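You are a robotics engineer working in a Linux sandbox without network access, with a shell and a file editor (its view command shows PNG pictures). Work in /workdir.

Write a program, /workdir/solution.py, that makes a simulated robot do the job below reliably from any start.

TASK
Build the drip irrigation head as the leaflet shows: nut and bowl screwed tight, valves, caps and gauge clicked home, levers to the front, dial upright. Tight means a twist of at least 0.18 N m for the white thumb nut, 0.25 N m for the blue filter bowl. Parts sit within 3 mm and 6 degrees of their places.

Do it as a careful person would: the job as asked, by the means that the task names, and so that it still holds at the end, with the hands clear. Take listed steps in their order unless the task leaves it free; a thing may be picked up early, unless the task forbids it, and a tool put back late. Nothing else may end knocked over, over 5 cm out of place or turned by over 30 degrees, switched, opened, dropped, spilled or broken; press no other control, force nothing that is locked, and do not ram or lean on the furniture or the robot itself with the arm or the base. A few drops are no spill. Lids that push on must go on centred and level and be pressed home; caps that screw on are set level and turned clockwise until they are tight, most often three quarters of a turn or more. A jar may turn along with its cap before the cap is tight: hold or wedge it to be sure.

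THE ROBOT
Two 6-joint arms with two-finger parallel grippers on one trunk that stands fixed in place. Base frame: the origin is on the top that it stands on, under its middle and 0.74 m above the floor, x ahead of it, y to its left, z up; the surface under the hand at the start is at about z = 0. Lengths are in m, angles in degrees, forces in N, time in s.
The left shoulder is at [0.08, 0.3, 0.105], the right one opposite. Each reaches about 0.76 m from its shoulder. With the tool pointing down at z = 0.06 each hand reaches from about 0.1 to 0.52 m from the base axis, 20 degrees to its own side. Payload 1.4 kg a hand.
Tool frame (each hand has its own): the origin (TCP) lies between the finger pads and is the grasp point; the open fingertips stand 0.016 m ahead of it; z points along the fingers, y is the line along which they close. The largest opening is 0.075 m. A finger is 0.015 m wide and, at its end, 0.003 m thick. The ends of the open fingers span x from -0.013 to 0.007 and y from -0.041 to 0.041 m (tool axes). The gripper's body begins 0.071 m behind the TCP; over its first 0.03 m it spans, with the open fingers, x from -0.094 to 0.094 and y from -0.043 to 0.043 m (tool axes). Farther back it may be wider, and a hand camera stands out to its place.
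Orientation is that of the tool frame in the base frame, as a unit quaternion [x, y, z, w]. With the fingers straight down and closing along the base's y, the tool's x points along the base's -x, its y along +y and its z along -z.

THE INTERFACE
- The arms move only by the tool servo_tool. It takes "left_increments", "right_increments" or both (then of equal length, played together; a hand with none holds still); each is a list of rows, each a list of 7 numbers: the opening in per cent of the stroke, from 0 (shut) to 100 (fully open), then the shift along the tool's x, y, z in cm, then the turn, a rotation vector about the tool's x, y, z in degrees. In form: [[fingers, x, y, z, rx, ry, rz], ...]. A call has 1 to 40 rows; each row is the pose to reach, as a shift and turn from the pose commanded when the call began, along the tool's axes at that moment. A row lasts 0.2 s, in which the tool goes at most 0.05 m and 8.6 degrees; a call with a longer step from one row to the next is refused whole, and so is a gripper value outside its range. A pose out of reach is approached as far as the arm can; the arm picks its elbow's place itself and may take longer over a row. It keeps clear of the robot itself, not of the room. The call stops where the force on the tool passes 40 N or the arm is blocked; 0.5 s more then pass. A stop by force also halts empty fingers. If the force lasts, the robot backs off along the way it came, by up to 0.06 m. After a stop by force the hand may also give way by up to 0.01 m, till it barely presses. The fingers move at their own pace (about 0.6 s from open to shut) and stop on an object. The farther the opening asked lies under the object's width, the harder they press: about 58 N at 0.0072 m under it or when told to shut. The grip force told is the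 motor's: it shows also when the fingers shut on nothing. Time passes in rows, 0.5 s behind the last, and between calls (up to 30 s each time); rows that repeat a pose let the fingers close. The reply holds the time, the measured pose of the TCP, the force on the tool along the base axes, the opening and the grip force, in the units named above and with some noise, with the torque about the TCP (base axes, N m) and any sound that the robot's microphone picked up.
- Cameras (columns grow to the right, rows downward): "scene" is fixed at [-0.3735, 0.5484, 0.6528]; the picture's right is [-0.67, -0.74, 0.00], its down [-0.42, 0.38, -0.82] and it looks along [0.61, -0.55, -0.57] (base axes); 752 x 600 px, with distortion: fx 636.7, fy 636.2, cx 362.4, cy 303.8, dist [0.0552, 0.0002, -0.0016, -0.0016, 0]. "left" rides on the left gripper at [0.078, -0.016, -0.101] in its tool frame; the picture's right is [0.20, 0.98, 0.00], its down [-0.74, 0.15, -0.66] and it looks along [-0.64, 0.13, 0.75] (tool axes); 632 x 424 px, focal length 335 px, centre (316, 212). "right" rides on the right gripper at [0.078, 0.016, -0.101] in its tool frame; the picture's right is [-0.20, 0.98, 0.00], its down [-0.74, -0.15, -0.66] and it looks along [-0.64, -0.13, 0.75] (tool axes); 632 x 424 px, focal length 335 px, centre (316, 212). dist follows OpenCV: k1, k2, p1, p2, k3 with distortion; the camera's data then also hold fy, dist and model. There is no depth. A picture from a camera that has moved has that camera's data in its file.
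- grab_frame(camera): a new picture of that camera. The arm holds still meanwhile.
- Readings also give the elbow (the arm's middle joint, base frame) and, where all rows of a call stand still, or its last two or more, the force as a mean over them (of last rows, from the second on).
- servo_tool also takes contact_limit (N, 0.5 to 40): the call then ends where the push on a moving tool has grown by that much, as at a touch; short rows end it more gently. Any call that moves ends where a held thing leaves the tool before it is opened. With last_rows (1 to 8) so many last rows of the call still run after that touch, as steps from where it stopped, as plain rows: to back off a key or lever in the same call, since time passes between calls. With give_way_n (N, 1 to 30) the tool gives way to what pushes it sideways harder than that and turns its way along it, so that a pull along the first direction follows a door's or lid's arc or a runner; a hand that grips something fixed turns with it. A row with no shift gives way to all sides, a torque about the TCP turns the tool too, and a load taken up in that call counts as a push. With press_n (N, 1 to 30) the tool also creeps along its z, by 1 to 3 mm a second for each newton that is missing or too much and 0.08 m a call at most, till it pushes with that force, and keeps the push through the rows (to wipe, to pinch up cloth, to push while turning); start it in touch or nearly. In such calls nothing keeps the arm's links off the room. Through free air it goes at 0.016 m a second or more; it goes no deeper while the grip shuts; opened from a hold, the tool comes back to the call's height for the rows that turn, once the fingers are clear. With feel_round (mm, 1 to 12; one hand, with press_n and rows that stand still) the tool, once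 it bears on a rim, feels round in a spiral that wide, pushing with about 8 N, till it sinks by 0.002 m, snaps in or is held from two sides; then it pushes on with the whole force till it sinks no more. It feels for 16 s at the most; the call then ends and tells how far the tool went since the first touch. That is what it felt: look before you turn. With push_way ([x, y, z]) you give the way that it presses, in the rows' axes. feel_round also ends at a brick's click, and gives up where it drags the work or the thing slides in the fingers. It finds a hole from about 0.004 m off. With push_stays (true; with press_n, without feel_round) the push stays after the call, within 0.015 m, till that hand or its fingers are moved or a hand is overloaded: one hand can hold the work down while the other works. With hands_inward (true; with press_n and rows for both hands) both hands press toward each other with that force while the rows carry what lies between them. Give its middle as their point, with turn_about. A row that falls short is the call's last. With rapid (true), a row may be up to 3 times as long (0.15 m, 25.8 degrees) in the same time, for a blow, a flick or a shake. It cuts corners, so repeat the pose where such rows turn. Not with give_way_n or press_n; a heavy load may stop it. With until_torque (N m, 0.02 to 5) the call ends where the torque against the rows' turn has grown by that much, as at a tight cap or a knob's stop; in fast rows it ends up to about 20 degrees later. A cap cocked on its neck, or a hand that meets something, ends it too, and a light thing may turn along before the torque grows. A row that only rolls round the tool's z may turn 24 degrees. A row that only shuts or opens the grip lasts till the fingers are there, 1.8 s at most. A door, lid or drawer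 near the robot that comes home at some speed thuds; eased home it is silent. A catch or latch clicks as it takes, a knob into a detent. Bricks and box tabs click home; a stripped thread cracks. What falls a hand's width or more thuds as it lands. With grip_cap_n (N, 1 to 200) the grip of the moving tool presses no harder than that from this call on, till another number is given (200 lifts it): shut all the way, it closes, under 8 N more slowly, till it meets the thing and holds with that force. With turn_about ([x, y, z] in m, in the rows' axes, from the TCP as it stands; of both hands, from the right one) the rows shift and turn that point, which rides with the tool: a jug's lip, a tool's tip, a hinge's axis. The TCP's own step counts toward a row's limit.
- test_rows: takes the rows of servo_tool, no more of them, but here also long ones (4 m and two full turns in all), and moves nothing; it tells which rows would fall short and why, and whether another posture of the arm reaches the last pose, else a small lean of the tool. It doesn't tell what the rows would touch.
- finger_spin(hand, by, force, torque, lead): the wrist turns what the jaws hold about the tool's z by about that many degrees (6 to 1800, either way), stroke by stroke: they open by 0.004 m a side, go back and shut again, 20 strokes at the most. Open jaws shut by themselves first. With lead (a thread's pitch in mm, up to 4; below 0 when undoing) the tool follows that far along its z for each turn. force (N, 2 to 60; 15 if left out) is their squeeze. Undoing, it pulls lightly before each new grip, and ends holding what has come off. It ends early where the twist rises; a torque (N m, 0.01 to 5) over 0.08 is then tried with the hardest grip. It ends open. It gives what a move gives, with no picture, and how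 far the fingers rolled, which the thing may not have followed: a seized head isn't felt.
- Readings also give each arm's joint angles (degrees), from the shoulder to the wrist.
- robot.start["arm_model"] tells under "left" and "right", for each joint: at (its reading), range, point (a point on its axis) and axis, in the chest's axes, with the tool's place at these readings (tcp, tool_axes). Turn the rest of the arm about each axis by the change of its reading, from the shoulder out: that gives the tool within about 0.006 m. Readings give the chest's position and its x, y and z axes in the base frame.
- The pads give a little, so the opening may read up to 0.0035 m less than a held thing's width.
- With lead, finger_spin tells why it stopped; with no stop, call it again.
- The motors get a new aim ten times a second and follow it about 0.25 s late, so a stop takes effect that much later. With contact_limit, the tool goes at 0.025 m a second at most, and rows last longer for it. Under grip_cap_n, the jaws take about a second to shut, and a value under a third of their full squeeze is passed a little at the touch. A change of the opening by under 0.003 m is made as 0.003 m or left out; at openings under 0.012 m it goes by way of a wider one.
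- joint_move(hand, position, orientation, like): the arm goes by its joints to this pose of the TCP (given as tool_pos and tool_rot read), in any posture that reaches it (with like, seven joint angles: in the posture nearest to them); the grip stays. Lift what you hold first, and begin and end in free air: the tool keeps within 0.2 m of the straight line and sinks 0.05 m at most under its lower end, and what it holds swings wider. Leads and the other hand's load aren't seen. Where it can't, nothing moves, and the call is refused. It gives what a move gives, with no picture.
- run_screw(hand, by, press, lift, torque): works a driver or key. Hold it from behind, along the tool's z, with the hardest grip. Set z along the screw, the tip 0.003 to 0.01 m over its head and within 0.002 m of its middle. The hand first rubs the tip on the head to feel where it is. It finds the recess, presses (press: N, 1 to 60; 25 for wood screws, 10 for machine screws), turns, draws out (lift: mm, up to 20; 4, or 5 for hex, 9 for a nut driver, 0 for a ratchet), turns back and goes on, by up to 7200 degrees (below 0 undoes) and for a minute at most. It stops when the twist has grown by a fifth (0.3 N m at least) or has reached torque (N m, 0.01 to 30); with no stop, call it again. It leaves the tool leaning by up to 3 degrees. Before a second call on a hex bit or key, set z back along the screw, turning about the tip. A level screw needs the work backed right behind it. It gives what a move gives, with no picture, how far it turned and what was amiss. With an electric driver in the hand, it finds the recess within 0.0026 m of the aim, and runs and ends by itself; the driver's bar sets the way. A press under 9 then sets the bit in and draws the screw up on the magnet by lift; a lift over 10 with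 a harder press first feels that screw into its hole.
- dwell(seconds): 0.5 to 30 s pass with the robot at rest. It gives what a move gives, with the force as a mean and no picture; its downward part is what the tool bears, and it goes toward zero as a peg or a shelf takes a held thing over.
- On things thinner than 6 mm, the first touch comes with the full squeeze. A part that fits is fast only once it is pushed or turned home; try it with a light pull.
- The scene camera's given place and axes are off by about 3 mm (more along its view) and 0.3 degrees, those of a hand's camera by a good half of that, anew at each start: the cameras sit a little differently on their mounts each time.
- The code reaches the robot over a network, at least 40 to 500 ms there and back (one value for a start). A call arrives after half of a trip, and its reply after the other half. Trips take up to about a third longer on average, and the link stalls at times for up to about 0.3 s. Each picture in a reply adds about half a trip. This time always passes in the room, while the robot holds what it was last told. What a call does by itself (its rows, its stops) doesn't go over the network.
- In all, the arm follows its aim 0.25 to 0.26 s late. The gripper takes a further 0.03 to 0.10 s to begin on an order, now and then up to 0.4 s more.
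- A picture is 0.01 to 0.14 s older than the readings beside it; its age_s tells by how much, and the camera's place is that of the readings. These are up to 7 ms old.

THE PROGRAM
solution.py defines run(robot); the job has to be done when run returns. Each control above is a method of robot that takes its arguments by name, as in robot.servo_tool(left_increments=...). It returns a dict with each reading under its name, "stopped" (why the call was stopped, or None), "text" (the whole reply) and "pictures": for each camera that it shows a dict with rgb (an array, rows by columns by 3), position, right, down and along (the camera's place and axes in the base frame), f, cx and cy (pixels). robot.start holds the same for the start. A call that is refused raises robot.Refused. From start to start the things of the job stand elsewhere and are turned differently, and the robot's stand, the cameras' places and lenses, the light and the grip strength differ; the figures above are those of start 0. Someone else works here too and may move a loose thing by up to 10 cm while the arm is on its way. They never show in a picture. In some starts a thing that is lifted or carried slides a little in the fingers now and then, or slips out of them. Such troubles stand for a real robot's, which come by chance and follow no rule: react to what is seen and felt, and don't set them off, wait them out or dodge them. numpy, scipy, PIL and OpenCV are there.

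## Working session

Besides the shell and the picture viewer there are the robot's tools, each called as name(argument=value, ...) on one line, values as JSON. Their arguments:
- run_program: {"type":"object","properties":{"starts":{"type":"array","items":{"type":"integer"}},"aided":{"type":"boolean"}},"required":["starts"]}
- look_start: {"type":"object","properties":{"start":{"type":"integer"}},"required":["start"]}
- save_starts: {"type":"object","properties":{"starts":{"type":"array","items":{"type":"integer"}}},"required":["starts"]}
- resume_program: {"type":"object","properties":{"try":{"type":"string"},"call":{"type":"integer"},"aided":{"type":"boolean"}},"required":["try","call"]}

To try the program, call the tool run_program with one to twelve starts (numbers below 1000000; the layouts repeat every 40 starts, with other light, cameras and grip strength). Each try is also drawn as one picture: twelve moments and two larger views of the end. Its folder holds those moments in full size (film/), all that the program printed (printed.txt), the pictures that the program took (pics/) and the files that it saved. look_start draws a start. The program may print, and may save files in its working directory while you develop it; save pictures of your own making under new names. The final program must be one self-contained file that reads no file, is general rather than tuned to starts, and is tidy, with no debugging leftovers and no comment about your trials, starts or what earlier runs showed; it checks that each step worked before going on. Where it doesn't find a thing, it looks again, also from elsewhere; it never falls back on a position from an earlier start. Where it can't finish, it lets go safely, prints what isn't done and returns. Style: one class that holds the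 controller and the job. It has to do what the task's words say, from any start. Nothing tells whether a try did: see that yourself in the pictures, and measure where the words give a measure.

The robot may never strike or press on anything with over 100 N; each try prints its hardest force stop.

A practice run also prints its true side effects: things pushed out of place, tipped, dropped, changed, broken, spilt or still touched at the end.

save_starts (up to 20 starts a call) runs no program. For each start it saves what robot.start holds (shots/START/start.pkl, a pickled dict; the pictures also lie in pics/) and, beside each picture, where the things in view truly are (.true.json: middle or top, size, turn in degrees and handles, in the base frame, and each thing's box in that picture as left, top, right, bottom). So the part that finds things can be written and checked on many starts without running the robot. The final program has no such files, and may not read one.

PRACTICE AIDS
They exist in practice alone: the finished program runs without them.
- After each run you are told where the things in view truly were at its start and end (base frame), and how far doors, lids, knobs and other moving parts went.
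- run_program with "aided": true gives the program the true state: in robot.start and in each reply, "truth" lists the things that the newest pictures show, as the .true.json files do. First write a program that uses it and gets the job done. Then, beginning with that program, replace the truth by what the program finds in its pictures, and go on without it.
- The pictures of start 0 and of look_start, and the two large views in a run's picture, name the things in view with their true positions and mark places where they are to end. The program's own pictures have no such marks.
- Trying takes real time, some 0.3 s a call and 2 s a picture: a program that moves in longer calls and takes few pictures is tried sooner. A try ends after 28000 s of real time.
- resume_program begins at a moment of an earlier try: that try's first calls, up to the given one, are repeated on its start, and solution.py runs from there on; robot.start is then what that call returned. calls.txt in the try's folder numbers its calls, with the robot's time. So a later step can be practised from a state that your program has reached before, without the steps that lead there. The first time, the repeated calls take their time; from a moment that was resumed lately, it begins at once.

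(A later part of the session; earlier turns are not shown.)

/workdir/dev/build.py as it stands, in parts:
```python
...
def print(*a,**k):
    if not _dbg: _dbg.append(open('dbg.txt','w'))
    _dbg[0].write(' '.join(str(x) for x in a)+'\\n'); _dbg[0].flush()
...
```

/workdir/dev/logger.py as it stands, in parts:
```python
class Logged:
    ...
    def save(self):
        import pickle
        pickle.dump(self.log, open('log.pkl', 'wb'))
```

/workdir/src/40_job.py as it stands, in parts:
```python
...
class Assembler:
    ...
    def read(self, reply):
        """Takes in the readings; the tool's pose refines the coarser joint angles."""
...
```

View /workdir/runs/047_start363/film.png

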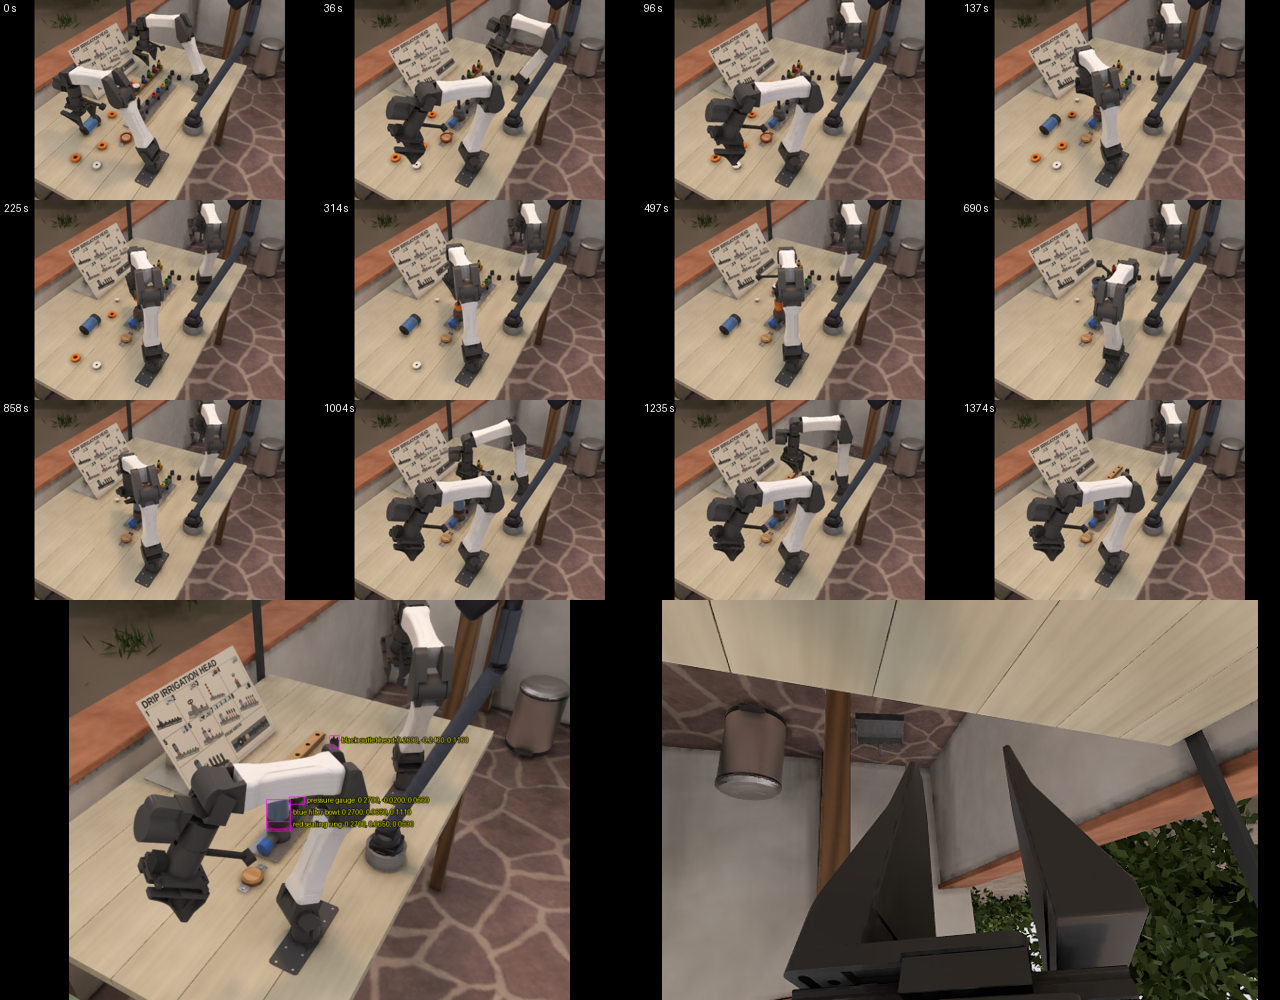

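```bash
cd /workdir && cat dev/pp.py | head -30; ls runs/047_start363/pics | grep png | tail -8; ls runs/047_start357/pics | grep png | tail -8; cat runs/047_start363/printed.txt; cat runs/047_start357/printed.txt; sed -n 1,45p src/50_plan.py
```

```text
"""pp.py RUN cols scale pic..: pictures by number"""
import sys,glob
from PIL import Image,ImageDraw
run,cols,sc=sys.argv[1],int(sys.argv[2]),float(sys.argv[3]); ps=sys.argv[4:]
W,H=int(632*sc),int(424*sc); im=Image.new('RGB',(W*cols,H*((len(ps)+cols-1)//cols)))
for i,p in enumerate(ps):
    f=glob.glob('/workdir/runs/%s/pics/%03d_*.png'%(run,int(p)))[0]
    q=Image.open(f).convert('RGB').resize((W,H),Image.LANCZOS); ImageDraw.Draw(q).text((3,3),p,fill=(255,255,0)); im.paste(q,(W*(i%cols),H*(i//cols)))
im.save('/workdir/v/a.png')
629_right.png
642_right.png
652_right.png
655_right.png
663_right.png
671_right.png
678_right.png
683_right.png
620_right.png
627_right.png
632_right.png
646_right.png
653_right.png
660_right.png
667_right.png
670_right.png
Trouble: the head slipped out of the fingers.
The head is built.
Trouble: the pack is not where it was seen.
The head is built.

    # ------------------------------------------------------------ choosing grasps and places

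    def make_seats(self):
        """The parts' seats in the leaflet's order.

        Heights are those of a part's foot: where it is to end, where it rests before it is fastened, and where
        it passes the rims on its way down.
        """
        def add(kind, y, home, loose, rims, fastening=None, thread=None):
            def place(final):
                return make_place(kind, self.bench @ pose([0, y * MM, loose * MM]), np.array(rims) * MM, final,
                                  pushed=final and fastening == "push")

            self.seats.append(SimpleNamespace(kind=kind, pose=self.bench @ pose([0, y * MM, home * MM]), done=False,
                                              part=None, loose=place(False), final=place(True), thread=thread))

        add(RING, FILTER_Y, 50, 68, [])
        for number in range(4):
            add(PACK, FILTER_Y, 72 + 14 * number, 72 + 14 * number, [138, 125])
        add(NUT, FILTER_Y, 128, 135, [138], "screw", SimpleNamespace(pitch=1.2 * MM, grip=9 * MM, twist=0.18))
        add(BOWL, FILTER_Y, 56, 65, [143, 128, 72], "screw", SimpleNamespace(pitch=3 * MM, grip=57 * MM, twist=0.25))
        add(GAUGE, GAUGE_Y, 44, 46, [58], "push")
        add(CAP, FILTER_Y, 155, 158, [167], "push")
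        for colour, y in SOCKET_Y.items():
            add(VALVES[colour], y, 44, 46, [58], "push")
        for y in SOCKET_Y.values():
            add(HEAD, y, 100, 102, [112], "push")

    def free_spots(self, part, reach=0.0):
        """Clear spots on the bench that suit the one arm, the other, or both."""
        spans = [np.arange(low + 0.12, high - 0.1, 0.025) for low, high in BENCH_TOP.T]
        points = apply(self.bench, lattice(*spans, [0]))
        solids = joined(self.fixed_solids(), self.loose_solids(but=part), self.leaflet, self.frame())
        room = np.minimum(distance_to(solids, points + 0.012 * Z, 0.1),
                          distance_to(solids, points + 0.1 * Z, 0.12) - 0.015)
        strain = np.array([(length((points - arm.base)[:, :2]) - 0.29) ** 2 for arm in self.arms])
        spots = []
        for weights in ((1, 0), (0, 1), (1, 1)) * 2:
            best = np.argmin(weights @ strain - 0.6 * room)
            if room[best] > 0.02 + max(part.kind.width / 2, reach):
                spots.append(points[best])
            room = np.where(length(points - points[best]) < 0.08, 0, room)
        return spots
```

```bash
cd /workdir && python3 dev/pp.py 047_start363 2 0.8 663 671 678 683 && cp v/a.png v/b.png && python3 dev/pp.py 047_start357 2 0.8 653 660 667 670 && python3 -c "
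from PIL import Image
a=Image.open('v/b.png');b=Image.open('v/a.png')
im=Image.new('RGB',(a.width,a.height*2));im.paste(a,(0,0));im.paste(b,(0,a.height));im.save('v/a.png')"; tail -5 runs/047_start363/calls.txt | cut -c1-200; grep -n "def run\b" -A70 src/60_do.py | head -5; grep -n "def " src/60_do.py
```

```text
630 1366.4 s servo_tool
631 1367.5 s servo_tool
632 1368.9 s servo_tool
633 1371.8 s servo_tool
634 1374.3 s servo_tool
4:    def choose_part(self, seat):
9:        def candidates():
23:    def bears_out(self, view, part):
32:    def reach_for(self, part, seat):
65:    def come_down(self, arm, tool, place, clearance, deeper):
79:    def slip_in(self, arm, tool):
93:    def pick_up(self, part, plan):
120:    def squeeze(self, arm, span, force, name):
125:    def check_load(self, arm, lever_shows=False):
135:        def fitted(pitch, shift, swing, search, sunk=0, spin=0):
175:    def let_go(self, arm, target):
185:    def draw_back(self, arm):
193:    def holding_at(self, arm, target, height=None):
197:    def foot_of(self, arm):
200:    def carry(self, arm):
215:    def pass_rim(self, arm, target, rim, bottom, narrow):
240:    def set_down(self, arm, place, target):
260:    def push_home(self, arm):
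271:    def press_ring(self, part, seat):
313:    def best_stroke(self, part, seat):
331:    def withstands(self, arm, tool, axis, twist):
342:    def screw_tight(self, part, seat):
385:    def tick_off(self, part, seat):
388:    def inspect_ring(self, arm, part, seat):
407:    def inspect(self, view, part, seat):
422:    def advance(self, seat):
447:    def deliver(self, arm):
462:    def back_off(self):
478:    def persist(self, step, done, troubles):
493:    def fill(self, seat):
498:    def prepare(self):
505:    def clear_away(self):
507:        def step():
515:        def parked():
520:    def build(self):
```

View /workdir/v/a.png

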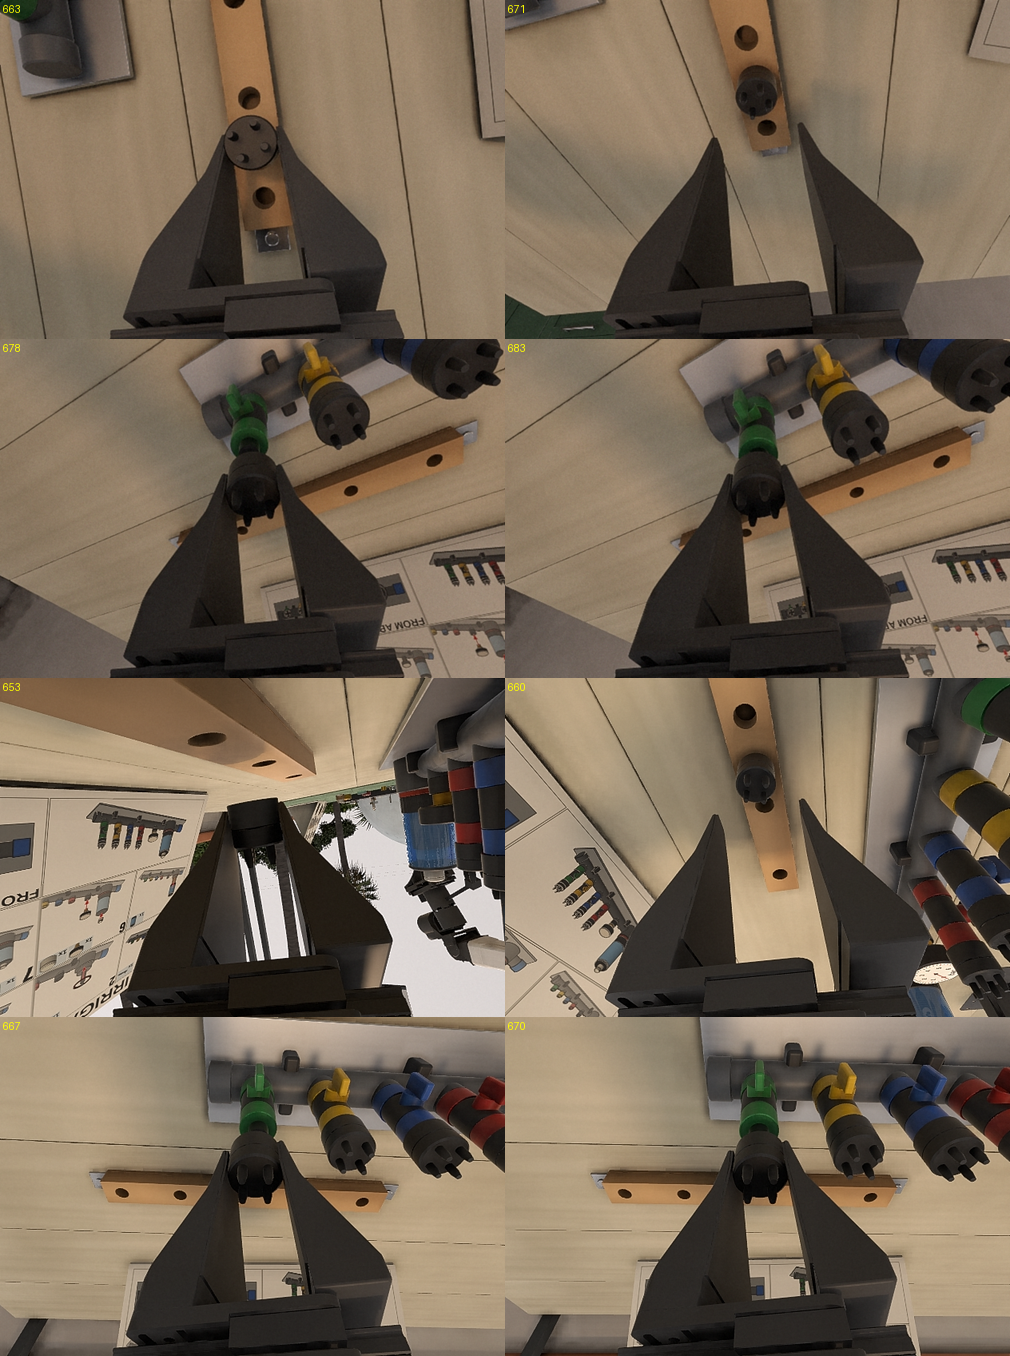

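```bash
cd /workdir && grep -v "# dev$" src/60_do.py | sed -n '1,215p'
```

```text
    # ------------------------------------------------------------ taking hold and letting go

    def choose_part(self, seat):
        """The part that is on its way to the seat already, or else the one that is easiest to get there.

        One that has gone missing is looked for first, on the seat too if it was lost there.
        """
        def candidates():
            return [part for part in self.loose_parts(seat.kind) if part.quality > 0.9]

        missing, seat.part = seat.part, None
        if self.knows(missing) and missing.kind is seat.kind:
            return missing
        if missing is not None and self.last_seen is not None:
            if length((self.last_seen - seat.pose[:3, 3])[:2]) < 0.06:
                self.take_stock(self.look_at(self.busy, apply(seat.loose.pose, seat.kind.middle)))
            self.search(self.all_found, self.last_seen, 4)
        if not self.search(candidates, self.last_seen):
            raise Trouble("no %s is to be seen" % seat.kind.name)
        return min(candidates(), key=lambda part: (not self.on_seat(part, seat), self.plan(part, seat).cost))

    def bears_out(self, view, part):
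        """Whether the view shows the part well at the place that it is thought to be."""
        kind, part.quality = part.kind, min(part.quality, 1.0)
        self.take_stock(view, part.pose[:3, 3])
        if part.kind is not kind or not self.knows(part):
            self.forget(part)
            raise Trouble("the %s is not where it was seen" % kind.name)
        return part.quality > 1.0

    def reach_for(self, part, seat):
        """Brings a hand over the part for a close look, and returns the plan that holds after it.

        A part that this look doesn't show well is looked at from above as well.
        """
        plan, asked, seen_from_above = self.plan(part, seat), False, False
        for _ in range(5):
            if not np.isfinite(plan.cost):
                self.forget(part)
                raise Trouble("the %s cannot be gripped where it lies" % seat.kind.name)
            arm, tool = plan.arm, part.pose @ plan.grasp
            self.take_over(arm)
            self.trying = tool
            self.travel(arm, self.leaning(arm, self.drawn_back(arm, tool), PADS), opening_for(part.kind, plan.grasp))
            if not self.bears_out(self.look(arm), part) and not seen_from_above:
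                seen_from_above = self.bears_out(self.look_at(arm, apply(part.pose, part.kind.middle)), part)
                if not seen_from_above:
                    self.forget(part)
                    raise Trouble("the %s does not show clearly" % seat.kind.name)
                plan = self.plan(part, seat)
                continue
            if part.kind.turns and part.pose[2, 2] > 0.9 and not (part.turn_known or asked):
                self.search(lambda: part.turn_known, part.pose[:3, 3], 4)
                asked = True
            plan = self.plan(part, seat, settled=True)
            change = twist_between(self.drawn_back(arm, part.pose @ plan.grasp), self.tool_of(arm))
            in_place = length(change[:3]) < 0.02 and length(change[3:]) < 40 * DEG
            if np.isfinite(plan.cost) and plan.arm is arm and in_place:
                return plan
        raise Trouble("the %s does not stay in view" % seat.kind.name)

    def come_down(self, arm, tool, place, clearance, deeper):
        """Brings the pads to the place from straight above."""
        self.approach(arm, tool, PADS, clearance, 1.0 * MM)
        free = arm.push
        for _ in range(3):
            self.sink(arm, PADS, place - deeper * Z, touching=False)
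            height = apply(self.tool_of(arm), PADS)[2] - place[2]
            if height < 0.002 or arm.push > free + 6:
                break
        if height > 0.004:
            raise Trouble("the fingers stand on something")
        self.trim(arm, PADS, place, 1.5 * MM)

    def slip_in(self, arm, tool):
        """Brings the fingers to that pose along their own line, going on wherever the robot's guard stops them."""
        for back, within in ((0.024, 0.003), (0, 0.002)):
            goal = tool @ pose(-back * Z)
            for _ in range(3):
                with suppress(Trouble):
                    self.glide(arm, goal, pace=0.25, touching=True)
                miss = np.abs(apply(inverse(goal) @ self.tool_of(arm), PADS) - PADS)
                if miss[1] < within and miss.max() < 2 * within:
                    break
        if miss.max() > 0.005:
            raise Trouble("the fingers do not get round the part")

    def pick_up(self, part, plan):
        """Grips the part as planned and lifts it."""
        arm, kind, tool = plan.arm, part.kind, part.pose @ plan.grasp
        arm.opening, self.trying = opening_for(kind, plan.grasp), tool
        place, slanted = apply(tool, PADS), abs(tool[2, 1]) > SLANT
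        if kind is RING:
            place -= 0.004 * Z * (not self.on_stand(part))
            self.come_down(arm, tool, place, 0.01, 0.002)
        elif slanted or self.guard_room_at(arm, shifted(tool, np.outer([0, 0.02], Z))).min() < GUARD_ROOM + 0.004:
            self.slip_in(arm, tool @ pose(-0.003 * slanted * Z))
        else:
            self.come_down(arm, tool, place, 0.018, 0)
        self.squeeze(arm, span_of(kind, plan.grasp), kind.squeeze, kind.name)
        tool = self.tool_of(arm)
        if kind is RING and part.pose[2, 2] > 0.99:
            tool = shifted(tool, (place - apply(tool, PADS))[2] * Z)
        self.forget(part)
        part.grasp = part.gripped = centred(kind, inverse(tool) @ part.pose)
        part.gap, part.plan, part.troubles, arm.load = arm.gap, plan, 0, part
        self.glide(arm, self.lifted(arm, tool, plan.rise * Z))
        if abs(arm.gap - part.gap) > 0.003:
            self.glide(arm, tool, touching=True)
            self.let_go(arm, part.pose)
            raise Trouble("the %s slid through the fingers" % kind.name)
        if kind.lever:
            self.check_load(arm, lever_shows=True)

    def squeeze(self, arm, span, force, name):
        self.set_fingers(arm, 0, rows=5, grip_cap_n=force)
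        if not max(span - 0.005, span / 3) < arm.gap < span + 0.003:
            raise Trouble("the fingers did not close on the %s (gap %.0f mm)" % (name, arm.gap / MM))

    def check_load(self, arm, lever_shows=False):
        """Looks how the load sits in the fingers: as it was gripped, unless it has clearly slid.

        A valve's turn is read only where its lever shows, which it doesn't before the socket of its colour.
        A head shows little but its barbs, so it is tried at other turns before it is taken to have slid.
        """
        view, load = self.look(arm), arm.load
        tool, others = self.tool_of(arm), self.surroundings(view)
        loosened = arm.gap < load.gap - 0.004 and load.kind is not RING

        def fitted(pitch, shift, swing, search, sunk=0, spin=0):
            guess = tool @ motion(PADS, np.r_[0, 0, 0, pitch * DEG * Y]) @ load.gripped
            guess = guess @ pose(-sunk * MM * Z, about(2, spin * DEG))
            doubt = spread_at(spread([shift * MM, 0.5 * MM, shift * MM], np.array([0.5, swing, 0.5]) * DEG),
                              tool @ pose(PADS), guess[:3, 3])
            doubt[3:, 3:] += np.outer(guess[:3, 2], guess[:3, 2]) * (4 * DEG * (lever_shows or spin != 0)) ** 2
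            return fit_model(view, in_shadow(load.kind.shape), guess, doubt, others, search)

        fit = best_fit(fitted(0, 0.8, 1.2, 0, spin=spin) for spin in ((0, -7, 7) if lever_shows else (0,)))
        if load.kind is HEAD and fit.score < 0.55:
            spun = best_fit(fitted(0, 0.8, 1.2, 0, spin=spin) for spin in range(-40, 41, 10))
            if spun.score > fit.score + 0.15:
                fit, load.gripped = spun, turned_like(load.gripped, inverse(tool) @ spun.pose)
        slid = fitted(0, 4, 2, 28)
        score = max(fit.score, slid.score)
        if score < 0.5:
            far = [fitted(pitch, 4, 5, 20) for pitch in (-10, 10, -22, 22)]
            far += [fitted(0, 4, 2, 20, sunk) for sunk in (14, 24) if load.kind.height > 0.06]
            far += [fitted(pitch, 4, 8, 24, spin=spin) for pitch in (-36, 36, -54, 54, -72, 72) if score < 0.3
                    for spin in ((0, -40, 40) if load.kind.lever else (0,))]
            swung = max(far, key=lambda fit: fit.score * (fit.count > 25))
            slid = swung if swung.score > score + 0.15 else slid
        pixels = project(view, np.array([apply(one.pose, load.kind.middle) for one in (fit, slid)]))
        plain_to_see = length(pixels[1] - pixels[0]) > 10
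        if slid.score > max(fit.score + (0.1 if load.troubles else 0.2 if plain_to_see else 0.3), 0.35):
            fit, load.gripped = slid, inverse(tool) @ slid.pose
            if lever_shows:
                fit = best_fit(fitted(0, 0.8, 1.2, 0, spin=spin) for spin in range(-24, 25, 8))
        if fit.score > 0.3:
            turned = read_turn(view, load.kind, fit.pose)
            if turned is not None and load.kind is HEAD and load.turn_known and turned[:3, 0] @ fit.pose[:3, 0] > 0.97:
                turned = turned_like(turned, fit.pose, 0.5)
            load.grasp = inverse(tool) @ (fit.pose if turned is None else turned)
            load.turn_known |= turned is not None
            load.gripped = turned_like(load.gripped, load.grasp)
        if loosened:
            load.gap, load.troubles = arm.gap, load.troubles + 1
            raise Trouble("the %s has slid and hangs by its end" % load.kind.name)

    def let_go(self, arm, target):
        """Leaves the load at the target, and draws the hand back to where it has it in view."""
        self.relax(arm)
        part, arm.load = arm.load, None
        part.pose, part.quality = target, 1.0
        self.parts.append(part)
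        opening = 0.013 if part.kind is RING else opening_for(part.kind, inverse(part.grasp)) - 0.002
        self.set_fingers(arm, opening, rows=3)
        self.draw_back(arm)

    def draw_back(self, arm):
        tool = self.tool_of(arm)
        above = self.lifted(arm, tool, 0.02 * Z)
        path = self.line_to(arm, above, PADS) + self.line_to(arm, self.drawn_back(arm, tool), PADS, above)
        self.follow(arm, path, 0.4, 2, touching=True)

    # ------------------------------------------------------------ bringing a part to a place

    def holding_at(self, arm, target, height=None):
        """The tool's pose with the load at the target, or with its foot at that height over it."""
        return shifted(target, 0 if height is None else (height - target[2, 3]) * Z) @ inverse(arm.load.grasp)

    def foot_of(self, arm):
        return (self.tool_of(arm) @ arm.load.grasp)[:3, 3]

    def carry(self, arm):
        """Carries the load over the best place for it, and returns the place and the pose to rest at."""
        place, target = self.choose_place(arm, False)
        for _ in range(3):
            self.trying = self.holding_at(arm, target)
            self.places_used += [place] * all(place is not used for used in self.places_used)
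            height = 0.158 if place.final and place.kind is RING else target[2, 3] + place.rise + 0.006
            self.travel(arm, self.leaning(arm, self.holding_at(arm, target, height), arm.load.grasp[:3, 3]))
            self.check_load(arm)
            before, (place, target) = target, self.choose_place(arm, True)
            turned = angle_between(self.trying[:3, 0], self.holding_at(arm, target)[:3, 0])
            if length(target[:3, 3] - before[:3, 3]) < 0.002 and turned < 20 * DEG:
                return place, target
        raise Trouble("the %s does not sit still in the fingers" % arm.load.kind.name)

    def pass_rim(self, arm, target, rim, bottom, narrow):
        """Lowers the load's foot past a rim; where it stands on the rim, it lifts it and tries round about."""
        entry, depth = max(rim - 0.004, bottom), max(rim - 0.014, bottom - 0.002 * narrow)
        for offset in SEEK:
            aim = shifted(target, offset)
            self.approach(arm, self.holding_at(arm, aim, entry), arm.load.grasp[:3, 3], rim + 0.004 - entry,
```

```bash
cd /workdir && grep -v "# dev$" src/60_do.py | sed -n '215,540p'; cat src/90_run.py
```

```text
            self.approach(arm, self.holding_at(arm, aim, entry), arm.load.grasp[:3, 3], rim + 0.004 - entry,
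                          (0.6 if narrow else 1.5) * MM)
            if narrow or offset.any():
                self.check_load(arm)
                self.trim(arm, arm.load.grasp[:3, 3], aim[:3, 3], 0.4 * MM)
            foot, goal = arm.load.grasp[:3, 3], self.holding_at(arm, aim, entry)
            free, flex = arm.push, FLEX * min(1, angle_between(goal[:3, 2], -Z) / (25 * DEG)) ** 2
            self.sink(arm, foot, apply(goal, foot), self.line_to(arm, self.holding_at(arm, aim, depth), foot, goal))
            rest = arm.aim
            for force in (0, 3, 8) if narrow else (0, 3):
                if force:
                    self.press(arm, rest, foot, force)
                height = self.foot_of(arm)[2] + flex * max(arm.push - free, 0)
                if self.snaps or height < max(rim - 0.0035, (rim + bottom) / 2):
                    return
            self.glide(arm, self.holding_at(arm, aim, rim + 0.007), foot, touching=True)
        raise Trouble("the %s does not go in" % arm.load.kind.name)

    def set_down(self, arm, place, target):
        """Lowers the load until it rests at the target."""
        height = target[2, 3]
        for rim, following in zip(place.rims, place.rims[1:] + [None]):
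            self.pass_rim(arm, target, rim, height if following is None else following + 0.005, following is None)
        if place.pushed:
            return self.push_home(arm)
        foot = arm.load.grasp[:3, 3]
        if not place.rims:
            self.approach(arm, self.holding_at(arm, target), foot, 0.008, 1.5 * MM)
            self.sink(arm, foot, target[:3, 3] - 0.003 * Z)
        for press in (0.002, 0.006, 0.012):
            if self.foot_of(arm)[2] < height + (0.0015 if place.rims else 0.0028):
                return
            self.glide(arm, self.holding_at(arm, target, height - press), foot, touching=True)
        allowed = 0.004 if place.rims or place.final else 0.011 * (1 + arm.load.troubles)
        if self.foot_of(arm)[2] > height + allowed:
            raise Trouble("the %s does not come down to its place" % arm.load.kind.name)

    def push_home(self, arm):
        """Pushes the load down, ever harder, until it clicks."""
        rest = arm.aim
        for force in range(8, 45, 4):
            if self.snaps or self.press(arm, rest, arm.load.grasp[:3, 3], force)["stopped"]:
                break
        self.drive(arm, [rest], 0.25)
        if not self.snaps:
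            raise Trouble("the %s did not click home" % arm.load.kind.name)

    def press_ring(self, part, seat):
        """Works the ring down where it hangs cocked on the neck.

        While it hangs far to one side, the fingertips go inside it, either side of the spindle, and pull it to the
        middle. While its high side stands over the neck, they tip that side down and draw it off the neck's top.
        Once it is all round the neck, they take the neck between them and push the ring to the shoulder.
        """
        high = np.arctan2(-part.pose[1, 2], -part.pose[0, 2])
        aside = (seat.pose[:3, 3] - apply(part.pose, RING.middle)) @ heading(high)
        steep = part.pose[2, 2] < np.cos(19 * DEG)
        if aside > 0.004:
            gap, radius, draw, across, depth = 0.024, 0.005 - aside, 0.013 + aside, 0, 0.071
        elif steep:
            gap, radius, draw, across, depth = 0.03, 0.017, 0.01, 0, 0.07
        else:
            gap, radius, draw, across, depth = 0.053, 0, 0, 90, 0.057
        spot = make_place(RING, pose(seat.pose[:3, 3] * [1, 1, 0] + radius * heading(high) + depth * Z))
        spins, tilts = lattice(high + (across + np.array([0, 12, -12, 180, 192, 168])) * DEG,
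                               np.arange(168, 193, 6) * DEG).T
        ways = pose(axes=about(2, spins) @ about(1, tilts)) @ pose(-TIPS)
        costs = np.array([self.grasp_costs(arm, part, spot, ways) + self.turn_away(arm, spot.pose @ ways, False)
                          + 2 * np.abs(np.sin(spins - high - across * DEG)) for arm in self.arms])
        if not np.isfinite(costs.min()):
            raise Trouble("neither hand can press the ring down")
        side, best = np.unravel_index(costs.argmin(), costs.shape)
        arm, tool = self.arms[side], spot.pose @ ways[best]
        self.take_over(arm)
        self.trying = tool
        self.travel(arm, self.leaning(arm, shifted(tool, (0.155 - depth) * Z), TIPS), gap)
        self.look(arm)
        self.approach(arm, tool, TIPS, (0.088 if draw else 0.08) - depth, 0.8 * MM)
        drawn = shifted(tool, draw * heading(high))
        path = self.line_to(arm, tool, TIPS) + self.line_to(arm, drawn, TIPS, tool)
        self.follow(arm, path, 0.1, 2, touching=True)
        if not draw and apply(self.tool_of(arm), TIPS)[2] > depth + 0.006:
            self.press(arm, arm.aim, TIPS, 6)
        self.relax(arm)

    # ------------------------------------------------------------ screwing

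    def best_stroke(self, part, seat):
        """The arm that can turn the part farthest at a time, and its tool poses along that stroke."""
        tilts = np.array([0, 8, -8, 16, -16, 24, -24]) * DEG
        grasps = pose(seat.thread.grip * Z, about(2, -SPINS)[:, None] @ about(1, np.pi - tilts)) @ pose(-PADS)
        place = make_place(part.kind, seat.loose.pose)
        place.rise, strokes = -0.005, []
        for arm in self.arms:
            costs = self.grasp_costs(arm, part, place, grasps)
            for first, tilt in np.argwhere(np.isfinite(costs)):
                spins = np.roll(np.arange(len(SPINS)), -first)
                spins = spins[:np.argmin(np.isfinite(costs[spins, tilt]))]
                merit = len(spins) - 0.25 * costs[spins, tilt].sum() - abs(tilts[tilt]) / (5 * DEG)
                if len(spins) > 3:
                    strokes.append((merit, arm, place.pose @ grasps[spins, tilt]))
        if not strokes:
            raise Trouble("neither hand can turn the %s" % part.kind.name)
        return max(strokes, key=lambda stroke: stroke[0])[1:]

    def withstands(self, arm, tool, axis, twist):
        """Turns the gripped part on in small steps, and tells whether it holds out against that twist."""
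        held = 0
        for angle in np.arange(3, 25, 3) * DEG:
            self.follow(arm, [self.angles_for(arm, motion(axis, np.r_[0, 0, -0.003, -angle * Z]) @ tool)], 0.3, 2, True)
            held += arm.twist > twist
            if held == 2 or arm.twist > 1.3 * twist:
                return True
        return False

    def screw_tight(self, part, seat):
        """Turns the part clockwise, stroke by stroke, until it takes clearly more twist than it has to hold."""
        kind, thread = part.kind, seat.thread
        arm, tools = self.best_stroke(part, seat)
        at = door = int(np.abs(self.angles_for(arm, tools)[:, 5]).argmin())
        travel, step = seat.loose.pose[2, 3] - seat.pose[2, 3], thread.pitch / len(SPINS)
        sunk = np.clip(seat.loose.pose[2, 3] - part.pose[2, 3], 0, travel)
        opening, self.trying = min(kind.width + 0.015, STROKE), tools[door]
        self.take_over(arm)
        self.travel(arm, self.leaning(arm, shifted(tools[door], (kind.height - thread.grip + 0.02) * Z), PADS), opening)
        self.look(arm)
        self.glide(arm, shifted(tools[door], -sunk * Z))
        twists, firm, tight = [], False, False
        for _ in range(int((travel + 3 * thread.pitch) / step / (len(tools) - 1)) + 4):
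            stroke = shifted(tools, -min(sunk, travel) * Z)
            self.follow(arm, self.angles_for(arm, stroke[at::-1]), hold=2)
            self.trim(arm, PADS, apply(stroke[0], PADS), 1.2 * MM)
            force = np.interp((sunk - travel) / thread.pitch, (1, 3), (30, 58)) if firm else 22
            self.squeeze(arm, kind.width, force, kind.name)
            running = np.clip(np.median(twists), 0.04, 0.14) if twists else 0.1
            tight = firm and self.withstands(arm, self.tool_of(arm), seat.pose[:3, 3], running + 1.5 * thread.twist)
            if not tight:
                pace = 1.0 if sunk + len(tools) * step < travel - 0.2 * thread.pitch else 0.55
                path = self.angles_for(arm, shifted(stroke[1 + 2 * firm:], -0.004 * Z))
                stopped = self.follow(arm, path, pace, 2, True, until_torque=0.16)["stopped"]
                twists.append(arm.twist)
            at = int(length(twist_between(self.tool_of(arm), stroke)[:, 3:]).argmin())
            sunk += at * step
            part.pose = shifted(seat.loose.pose, -min(sunk, travel) * Z)
            arm.opening = opening
            self.relax(arm, 3)
            if tight:
                break
            firm = bool(stopped) or twists[-1] > running + 0.12 or sunk > travel + 0.7 * thread.pitch
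        self.follow(arm, self.angles_for(arm, stroke[np.linspace(at, door, abs(at - door) + 1, dtype=int)]), hold=2)
        self.glide(arm, shifted(stroke[door], max(kind.height - thread.grip + 0.02, 0.05) * Z))
        if not tight:
            raise Trouble("the %s does not come tight" % kind.name)

    # ------------------------------------------------------------ the job

    def tick_off(self, part, seat):
        part.pose, part.fitted, seat.done = turned_like(seat.pose, part.pose), True, True

    def inspect_ring(self, arm, part, seat):
        """Looks how the ring lies round the neck, and ticks its seat off if it is down on the shoulder."""
        tool = self.tool_of(arm)
        self.glide(arm, shifted(tool, (0.17 - tool[2, 3]) * Z), touching=True)
        for _ in range(3):
            view = self.look_at(arm, seat.pose[:3, 3] + 0.01 * Z)
            others = self.surroundings(view, but=part)
            doubt = spread([0.7 * MM] * 3, [DEG] * 3)
            down = fit_model(view, RING.shape, shifted(seat.pose, MM * Z), doubt, others, 0, (3, 2, 2))
            fit = find_ring(view, [*(self.bench @ RING_ON_NECK), shifted(seat.pose, 0.02 * Z)], others)
            if down.score > max(fit.score - 0.17, 0.5):
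                return self.tick_off(part, seat)
            if fit.score > 0.55:
                part.pose = fit.pose
                return None
        self.forget(part)
        raise Trouble("the ring is not on the neck")

    def inspect(self, view, part, seat):
        """Ticks the seat off if the view shows the part sitting there."""
        kind = part.kind
        doubt = spread(np.array([0.5, 0.5, 3]) * MM, np.array([2, 2, 0.01]) * DEG)
        others = self.surroundings(view, but=part)
        fit = best_fit(fit_model(view, kind.shape, shifted(seat.pose, rise * Z), doubt, others)
                       for rise in (0, 0.004, 0.008))
        miss = twist_between(seat.pose, fit.pose)
        if fit.score < 0.35 or length(miss[:3]) > 0.003:
            part.pose = part.pose if fit.score < 0.35 else fit.pose
            self.take_stock(view, seat.pose[:3, 3])
            raise Trouble("the %s does not sit right" % kind.name)
        self.tick_off(part, seat)

    def advance(self, seat):
        """Takes a part one move nearer to being fitted at the seat."""
        if self.busy.load is None:
            part = seat.part = self.choose_part(seat)
            away = length((part.pose - seat.pose)[:2, 3])
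            set_on = away < 0.004 and self.on_seat(part, seat) and part.pose[2, 3] < seat.loose.pose[2, 3] + 0.003
            if set_on and seat.thread:
                self.screw_tight(part, seat)
                return self.inspect(self.look(self.busy), part, seat)
            if set_on and part.kind is PACK:
                return self.inspect(self.look_at(self.busy, seat.pose[:3, 3]), part, seat)
            if part.kind is RING and away < 0.02:
                self.press_ring(part, seat)
                return self.inspect_ring(self.busy, part, seat)
            self.pick_up(part, self.reach_for(part, seat))
        arm, part = self.busy, self.busy.load
        if not self.deliver(arm).final or seat.thread:
            return
        if seat.final.pushed:
            self.tick_off(part, seat)
        elif part.kind is RING:
            self.inspect_ring(arm, part, seat)
        else:
            self.inspect(self.look(arm), part, seat)

    def deliver(self, arm):
        """Brings the load to its next place, and returns that place."""
        place, target = self.carry(arm)
        self.snaps = 0
        try:
            self.set_down(arm, place, target)
        except Trouble:
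            if arm.load is not None and place.rims:
                clear = self.holding_at(arm, target, target[2, 3] + place.rise)
                self.glide(arm, clear, arm.load.grasp[:3, 3], touching=True)
            raise
        self.let_go(arm, target)
        return place

    def back_off(self):
        """After a trouble, lifts the hand clear and notes its pose as one to avoid."""
        arm = self.busy
        self.fallen = next((seat.kind for seat in self.seats if not seat.done), None)
        if self.trying is not None:
            self.failed.append(self.trying)
        self.trying = None
        if arm.load is not None:
            arm.load.troubles += 1
            if arm.load.troubles > 1:
                self.send_aside(arm.load)
        elif arm.opening < 0.001:
            self.set_fingers(arm, max(arm.gap + 0.012, 0.02))
        if self.tool_of(arm)[2, 3] < 0.22:
            self.draw_back(arm)

    def persist(self, step, done, troubles):
        """Repeats the step until done() holds, backing off after each trouble; tells whether it came to that."""
        action = step
        for _ in range(2 * troubles + 12):
            try:
                if action is step and (done() or troubles <= 0):
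                    break
                action()
                action = step
            except Trouble as trouble:
                print("Trouble: %s." % trouble)
                troubles -= action is step
                action = self.back_off if action is step else step
        return done()

    def fill(self, seat):
        self.failed, self.places_used, self.last_seen, self.fallen = [], [], None, None
        if not self.persist(lambda: self.advance(seat), lambda: seat.done, 16):
            raise Trouble("the %s could not be fitted" % seat.kind.name)

    def prepare(self):
        self.find_bench()
        self.make_seats()
        for arm in self.arms:
            self.find_errors(arm)
        self.search(self.all_found)

    def clear_away(self):
        """Puts down what a hand still holds, and parks both arms."""
        def step():
            arm = self.busy
            if arm.load is not None:
                self.send_aside(arm.load)
                self.deliver(arm)
            self.take_over(self.other(arm))
            self.take_over(arm)

        def parked():
            return all(arm.load is None and np.abs(arm.q - parked_posture(arm)).max() <= 5 * DEG for arm in self.arms)

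        self.persist(step, parked, 4)

    def build(self):
        try:
            self.prepare()
            for seat in self.seats:
                self.fill(seat)
        except Trouble as trouble:
            print("Stopped: %s." % trouble)
        self.clear_away()
        left = [seat.kind.name for seat in self.seats if not seat.done] if self.seats else ["all parts"]
        print("Not fitted: %s." % ", ".join(left) if left else "The head is built.")


def run(robot):
    Assembler(robot).build()
```

```bash
cd /workdir && grep -n "FLEX" src/*.py | head -3; ls runs | sed 's/_.*//' | sort -u | tail -12 | tr '\n' ' '; grep -h -B1 -A6 "over rim 138" runs/044_start504/dbg.txt | sed -n '30,75p' | cut -c1-170
```

```text
src/30_arm.py:14:FLEX = 0.3 * MM
src/60_do.py:227:            free, flex = arm.push, FLEX * min(1, angle_between(goal[:3, 2], -Z) / (25 * DEG)) ** 2
040 041 042 043 044 045 046 047 048 049 050 051   sunk 0 [-0.32  0.04 15.98  0.15  0.13 -0.2 ] -1.7999999999999998 | T d=[  1.   0. -14.] yaw 169 tilt 0 z 100
  load 0.64 1.4 [-0.24  0.28 -0.24 -0.02 -1.38  0.01] slid 0.64 [-0.23  0.28 -0.27 -0.02 -1.4   0.01] | T d=[-0. -1.  0.] yaw -65 tilt 2 z 127
  over rim 125 [ 0.18  0.13 14.46 -1.2  -2.66 -0.05]
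  sunk 0 [ 0.42 -0.61  0.44  0.01 -0.33 -0.22] 5.5 | T d=[ 0.  0. -0.] yaw -65 tilt 0 z 114
  down [ 0.42 -0.61  0.44  0.01 -0.33 -0.22] 6.6 | T d=[ 0.  0. -0.] yaw -65 tilt 0 z 114
  inspect pack score 0.80 n 102 [-0.45 -0.06  0.17  0.91 -1.43 -0.  ] | T d=[ 0.  0. -0.] yaw -65 tilt 0 z 114
--
  load 0.77 0.8 [-0.11  0.2  -0.47 -0.02  0.31  0.  ] slid 0.78 [ 0.1   0.16 -0.76 -0.01  0.59  0.  ] | T d=[ 1.  0. -1.] yaw 87 tilt 3 z 144
  over rim 138 [-0.15 -0.19 10.23 -0.56 -3.16 -0.22]
  sunk 0 [ 0.49  0.02  1.14 -0.04 -0.68 -0.18] 5.5 | T d=[0. 0. 0.] yaw 87 tilt 0 z 135
  sunk 3 [ 0.46  0.09  1.31 -0.03 -0.65 -0.16] 7.6000000000000005 | T d=[0. 0. 0.] yaw 87 tilt 0 z 135
  sunk 8 [ 0.53  0.01  1.21 -0.02 -0.61 -0.18] 12.3 | T d=[0. 0. 0.] yaw 87 tilt 0 z 135
  load 0.86 0.9 [-0.04  0.25 -0.43 -0.06  0.63  0.02] slid 0.86 [ 0.2   0.22 -0.76 -0.1   0.99  0.03] | T d=[ 0.  0. -0.] yaw 87 tilt 2 z 141
  over rim 138 [ 0.13 -0.08  6.38 -0.51 -1.88 -0.08]
  sunk 0 [ 0.27 -0.25  1.17 -0.3  -0.76 -0.05] 4.5 | T d=[0. 0. 0.] yaw 88 tilt 0 z 135
  sunk 3 [ 0.22 -0.2   1.23 -0.27 -0.75 -0.05] 6.1 | T d=[0. 0. 0.] yaw 88 tilt 0 z 135
  sunk 8 [ 0.28 -0.43  1.23 -0.25 -0.69 -0.13] 11.1 | T d=[0. 0. 0.] yaw 88 tilt 0 z 135
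  load 0.83 0.7 [-0.05  0.19 -0.22 -0.09  0.67  0.03] slid 0.83 [ 0.03  0.17 -0.32 -0.1   0.83  0.03] | T d=[ 0.  0. -0.] yaw 88 tilt 3 z 140
  over rim 138 [ 1.76 -0.22  5.96 -0.21 -1.94 -0.42]
  sunk 0 [ 0.52  0.06  1.2  -0.02 -0.55 -0.27] 7.0 | T d=[0. 0. 0.] yaw 87 tilt 0 z 135
  sunk 3 [ 0.46  0.06  1.36 -0.02 -0.51 -0.27] 8.7 | T d=[0. 0. 0.] yaw 88 tilt 0 z 135
  sunk 8 [ 0.54  0.    1.15 -0.03 -0.43 -0.28] 13.6 | T d=[0. 0. 0.] yaw 88 tilt 0 z 135
  load 0.82 0.6 [-0.06  0.15 -0.15 -0.14  0.5   0.04] slid 0.83 [ 0.03  0.14 -0.27 -0.15  0.63  0.04] | T d=[-0. -0. -1.] yaw 88 tilt 3 z 139
  over rim 138 [-1.46  1.28  5.24 -0.29 -2.16 -0.06]
  sunk 0 [-0.31  0.09  1.53 -0.57 -1.23 -0.12] 0.8000000000000003 | T d=[0. 0. 0.] yaw 88 tilt 0 z 135
  sunk 3 [-0.29  0.08  1.53 -0.55 -1.15 -0.12] 5.8 | T d=[0. 0. 0.] yaw 88 tilt 0 z 135
  sunk 8 [-0.19  0.07  1.32 -0.55 -1.07 -0.12] 9.2 | T d=[0. 0. 0.] yaw 88 tilt 0 z 135
  load 0.82 1.0 [-0.12  0.17  0.1  -0.26  0.91  0.07] slid 0.83 [-0.09  0.16  0.08 -0.25  1.03  0.07] | T d=[-0. -0. -1.] yaw 88 tilt 2 z 141
  over rim 138 [ 0.58 -1.7   7.32 -0.32 -1.67 -0.14]
  sunk 0 [ 0.76 -1.45  3.76 -0.03 -0.74 -0.29] 3.0 | T d=[ 0. -1.  3.] yaw 88 tilt 1 z 138
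  sunk 3 [ 0.12 -0.59  0.88  0.18 -0.69 -0.18] 4.4 | T d=[0. 0. 0.] yaw 88 tilt 0 z 135
  down [ 0.12 -0.59  0.88  0.18 -0.69 -0.18] 6.9 | T d=[0. 0. 0.] yaw 88 tilt 0 z 135
  stroke left 11 5 lean 8
  stroke at 10 sunk 0.5 0.05 [-0.8   0.27 -1.43 -0.58 -0.13  0.73] | T d=[0. 0. 6.] yaw -61 tilt 0 z 135
  stroke at 10 sunk 1.0 0.09 [-0.86 -0.05 -1.24 -0.11 -0.25  0.2 ] | T d=[0. 0. 6.] yaw 149 tilt 0 z 134
```

```bash
cd /workdir && cat > dev/nutrim.py <<'E'
import glob,re,numpy as np
seated=[];onrim=[]
for f in sorted(glob.glob('runs/0[34]*/dbg.txt')):
    L=open(f).read().splitlines(); cur=None
    for i,l in enumerate(L):
        m=re.match(r'\s+over rim (\d+) \[(.*?)\]',l)
        if m: cur=(int(m[1]),[float(x) for x in m[2].split()])
        m=re.match(r'\s+sunk (\d+) \[(.*?)\] (\S+) \| T d=\[(.*?)\].* z (\d+)',l)
        if m and cur and cur[0]==138 and cur[1][2]<13:
            z=float(m[2].split()[2]); tz=int(m[5]); p=float(m[3])
            (seated if tz<=135 else onrim).append((z,p,tz,int(m[1]),f[5:17]))
a=np.array([s[0] for s in seated]); print(len(a),np.percentile(a,[0,5,25,50,75,95,99,100]).round(2))
for s in onrim: print(s)
E
python3 dev/nutrim.py
```

```text
96 [-1.54 -0.45 -0.12  0.23  0.92  2.81  3.71  3.87]
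(4.79, 0.10000000000000009, 140, 0, '030_start108')
(1.25, -0.19999999999999996, 137, 0, '030_start118')
(4.38, 4.5, 140, 0, '032_start122')
(3.8, 7.1, 140, 3, '032_start122')
(3.05, 9.0, 140, 8, '032_start122')
(0.49, 1.9000000000000001, 136, 0, '032_start122')
(0.85, -3.2, 136, 0, '032_start124')
(0.69, 0.30000000000000027, 136, 0, '032_start137')
(4.09, 6.1, 139, 0, '032_start140')
(3.85, 8.700000000000001, 139, 3, '032_start140')
(3.75, 12.600000000000001, 139, 8, '032_start140')
(1.21, 0.40000000000000036, 137, 0, '032_start158')
(2.56, 0.19999999999999996, 137, 0, '033_start162')
(4.96, -1.6, 139, 0, '033_start169')
(4.57, 6.0, 139, 3, '033_start169')
(4.12, 8.7, 139, 8, '033_start169')
(4.74, 4.6, 139, 0, '033_start169')
(4.43, 5.0, 139, 3, '033_start169')
(3.9, 11.9, 139, 8, '033_start169')
(4.86, 5.3, 139, 0, '033_start169')
(4.54, 7.000000000000001, 139, 3, '033_start169')
(3.88, 12.1, 139, 8, '033_start169')
(2.15, -0.5, 136, 0, '033_start169')
(1.0, 1.3, 136, 0, '033_start188')
(2.55, -2.9, 138, 0, '033_start198')
(1.81, -0.19999999999999996, 136, 0, '033_start215')
(1.23, -0.30000000000000027, 137, 0, '033_start238')
(4.04, -7.699999999999999, 138, 0, '034_start254')
(3.53, 0.10000000000000009, 138, 3, '034_start254')
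(2.27, 1.1, 137, 0, '034_start278')
(3.12, -1.7000000000000002, 139, 0, '037_start304')
(2.87, 0.7999999999999999, 139, 3, '037_start304')
(3.89, 3.3999999999999995, 139, 0, '037_start304')
(3.85, 5.3999999999999995, 139, 3, '037_start304')
(2.0, 8.9, 139, 8, '037_start304')
(3.56, 1.5999999999999999, 138, 0, '037_start304')
(2.24, 3.8, 138, 3, '037_start304')
(2.0, 6.5, 138, 8, '037_start304')
(3.0, 5.0, 138, 0, '037_start304')
(2.23, 7.199999999999999, 139, 3, '037_start304')
(1.63, 11.299999999999999, 139, 8, '037_start304')
(3.29, 2.6000000000000005, 139, 0, '037_start304')
(3.06, 5.4, 139, 3, '037_start304')
(1.38, 8.799999999999999, 139, 8, '037_start304')
(2.43, 4.5, 138, 0, '037_start304')
(1.95, 6.7, 138, 3, '037_start304')
(1.19, 9.5, 138, 8, '037_start304')
(2.93, -0.6000000000000001, 139, 0, '037_start304')
(2.8, 2.9999999999999996, 139, 3, '037_start304')
(1.54, 7.5, 139, 8, '037_start304')
(2.25, 4.0, 138, 0, '037_start304')
(1.74, 7.799999999999999, 138, 3, '037_start304')
(1.25, 11.2, 138, 8, '037_start304')
(5.3, 4.1, 140, 0, '037_start310')
(5.15, 7.699999999999999, 140, 3, '037_start310')
(5.06, 10.6, 140, 8, '037_start310')
(6.59, 8.6, 139, 0, '037_start310')
(5.84, 10.8, 139, 3, '037_start310')
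(4.88, 15.4, 139, 8, '037_start310')
(5.97, 4.6, 140, 0, '037_start310')
(5.59, 6.2, 140, 3, '037_start310')
(5.2, 11.600000000000001, 140, 8, '037_start310')
(5.64, 2.9, 139, 0, '037_start310')
(5.59, 3.9, 139, 3, '037_start310')
(5.17, 9.2, 139, 8, '037_start310')
(6.45, 7.999999999999999, 139, 0, '037_start310')
(5.04, 10.7, 139, 3, '037_start310')
(4.93, 14.3, 139, 8, '037_start310')
(5.4, 8.8, 139, 0, '037_start310')
(5.21, 9.8, 139, 3, '037_start310')
(4.93, 13.5, 139, 8, '037_start310')
(4.53, 6.1, 139, 0, '037_start310')
(4.31, 8.799999999999999, 139, 3, '037_start310')
(4.03, 12.7, 139, 8, '037_start310')
(4.71, 9.6, 139, 0, '037_start310')
(4.7, 10.4, 139, 3, '037_start310')
(4.3, 16.3, 139, 8, '037_start310')
(4.61, 6.700000000000001, 139, 0, '037_start310')
(4.47, 10.4, 139, 3, '037_start310')
(4.25, 14.4, 139, 8, '037_start310')
(4.95, 6.1000000000000005, 139, 0, '037_start310')
(4.79, 8.399999999999999, 139, 3, '037_start310')
(4.49, 13.7, 139, 8, '037_start310')
(3.81, 3.6000000000000005, 139, 0, '038_start400')
(3.57, 5.3999999999999995, 139, 3, '038_start400')
(3.26, 10.3, 139, 8, '038_start400')
(4.08, 2.5999999999999996, 139, 0, '038_start400')
(3.88, 5.1, 139, 3, '038_start400')
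(3.24, 11.3, 139, 8, '038_start400')
(4.3, 2.8, 140, 0, '038_start400')
(4.15, 7.3, 140, 3, '038_start400')
(3.54, 10.0, 140, 8, '038_start400')
(4.19, 3.1000000000000005, 139, 0, '038_start400')
(3.87, 4.6000000000000005, 139, 3, '038_start400')
(3.31, 9.7, 139, 8, '038_start400')
(3.93, 3.5, 139, 0, '038_start400')
(3.69, 8.100000000000001, 139, 3, '038_start400')
(3.29, 11.8, 139, 8, '038_start400')
(3.94, 4.9, 139, 0, '038_start400')
(3.74, 7.1000000000000005, 139, 3, '038_start400')
(3.46, 11.7, 139, 8, '038_start400')
(3.94, 1.6, 139, 0, '038_start400')
(3.79, 6.299999999999999, 139, 3, '038_start400')
(3.4, 10.5, 139, 8, '038_start400')
(3.73, 6.4, 139, 0, '038_start400')
(3.51, 9.5, 139, 3, '038_start400')
(3.03, 14.7, 139, 8, '038_start400')
(3.42, 4.3, 139, 0, '038_start400')
(3.21, 7.3999999999999995, 139, 3, '038_start400')
(3.1, 11.3, 139, 8, '038_start400')
(3.79, 0.9, 139, 0, '038_start400')
(3.72, 3.7, 139, 3, '038_start400')
(3.56, 9.0, 139, 8, '038_start400')
(3.06, -0.8, 139, 0, '038_start400')
(2.89, 1.4999999999999998, 139, 3, '038_start400')
(2.49, 5.7, 139, 8, '038_start400')
(2.97, 3.6, 139, 0, '038_start400')
(2.78, 7.0, 139, 3, '038_start400')
(2.16, 11.1, 139, 8, '038_start400')
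(2.72, 3.3, 139, 0, '038_start400')
(2.48, 5.500000000000001, 139, 3, '038_start400')
(2.23, 11.100000000000001, 139, 8, '038_start400')
(3.7, 2.2, 139, 0, '038_start400')
(3.29, 5.3, 139, 3, '038_start400')
(2.84, 10.3, 139, 8, '038_start400')
(4.73, 6.5, 139, 0, '038_start400')
(4.52, 7.0, 139, 3, '038_start400')
(4.2, 10.8, 139, 8, '038_start400')
(4.97, -0.19999999999999973, 140, 0, '038_start400')
(4.84, 1.3000000000000003, 140, 3, '038_start400')
(4.54, 5.3, 140, 8, '038_start400')
(4.82, 6.4, 140, 0, '038_start400')
(4.5, 7.6, 139, 3, '038_start400')
(4.11, 11.299999999999999, 139, 8, '038_start400')
(5.1, -0.30000000000000004, 140, 0, '038_start400')
(4.97, 2.0999999999999996, 140, 3, '038_start400')
(4.68, 6.6000000000000005, 140, 8, '038_start400')
(4.71, 5.9, 139, 0, '038_start400')
(4.32, 8.9, 139, 3, '038_start400')
(4.01, 14.1, 139, 8, '038_start400')
(4.8, 4.699999999999999, 139, 0, '038_start400')
(4.52, 7.200000000000001, 139, 3, '038_start400')
(4.37, 11.3, 139, 8, '038_start400')
(4.24, 5.1, 139, 0, '038_start400')
(4.26, 7.8999999999999995, 139, 3, '038_start400')
(3.91, 12.5, 139, 8, '038_start400')
(4.3, 1.4, 140, 0, '038_start400')
(4.04, 2.8, 140, 3, '038_start400')
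(3.77, 9.1, 140, 8, '038_start400')
(0.49, -3.0, 136, 0, '038_start400')
(3.83, 5.199999999999999, 139, 0, '039_start400')
(3.59, 7.9, 139, 3, '039_start400')
(3.05, 11.2, 139, 8, '039_start400')
(3.07, 1.5, 139, 0, '043_start482')
(1.93, 1.3, 137, 0, '044_start215')
(1.29, -0.7000000000000001, 136, 0, '044_start238')
(1.33, 0.10000000000000009, 136, 0, '044_start337')
(2.43, 1.2, 137, 0, '044_start490')
(3.76, 3.0, 138, 0, '044_start504')
```

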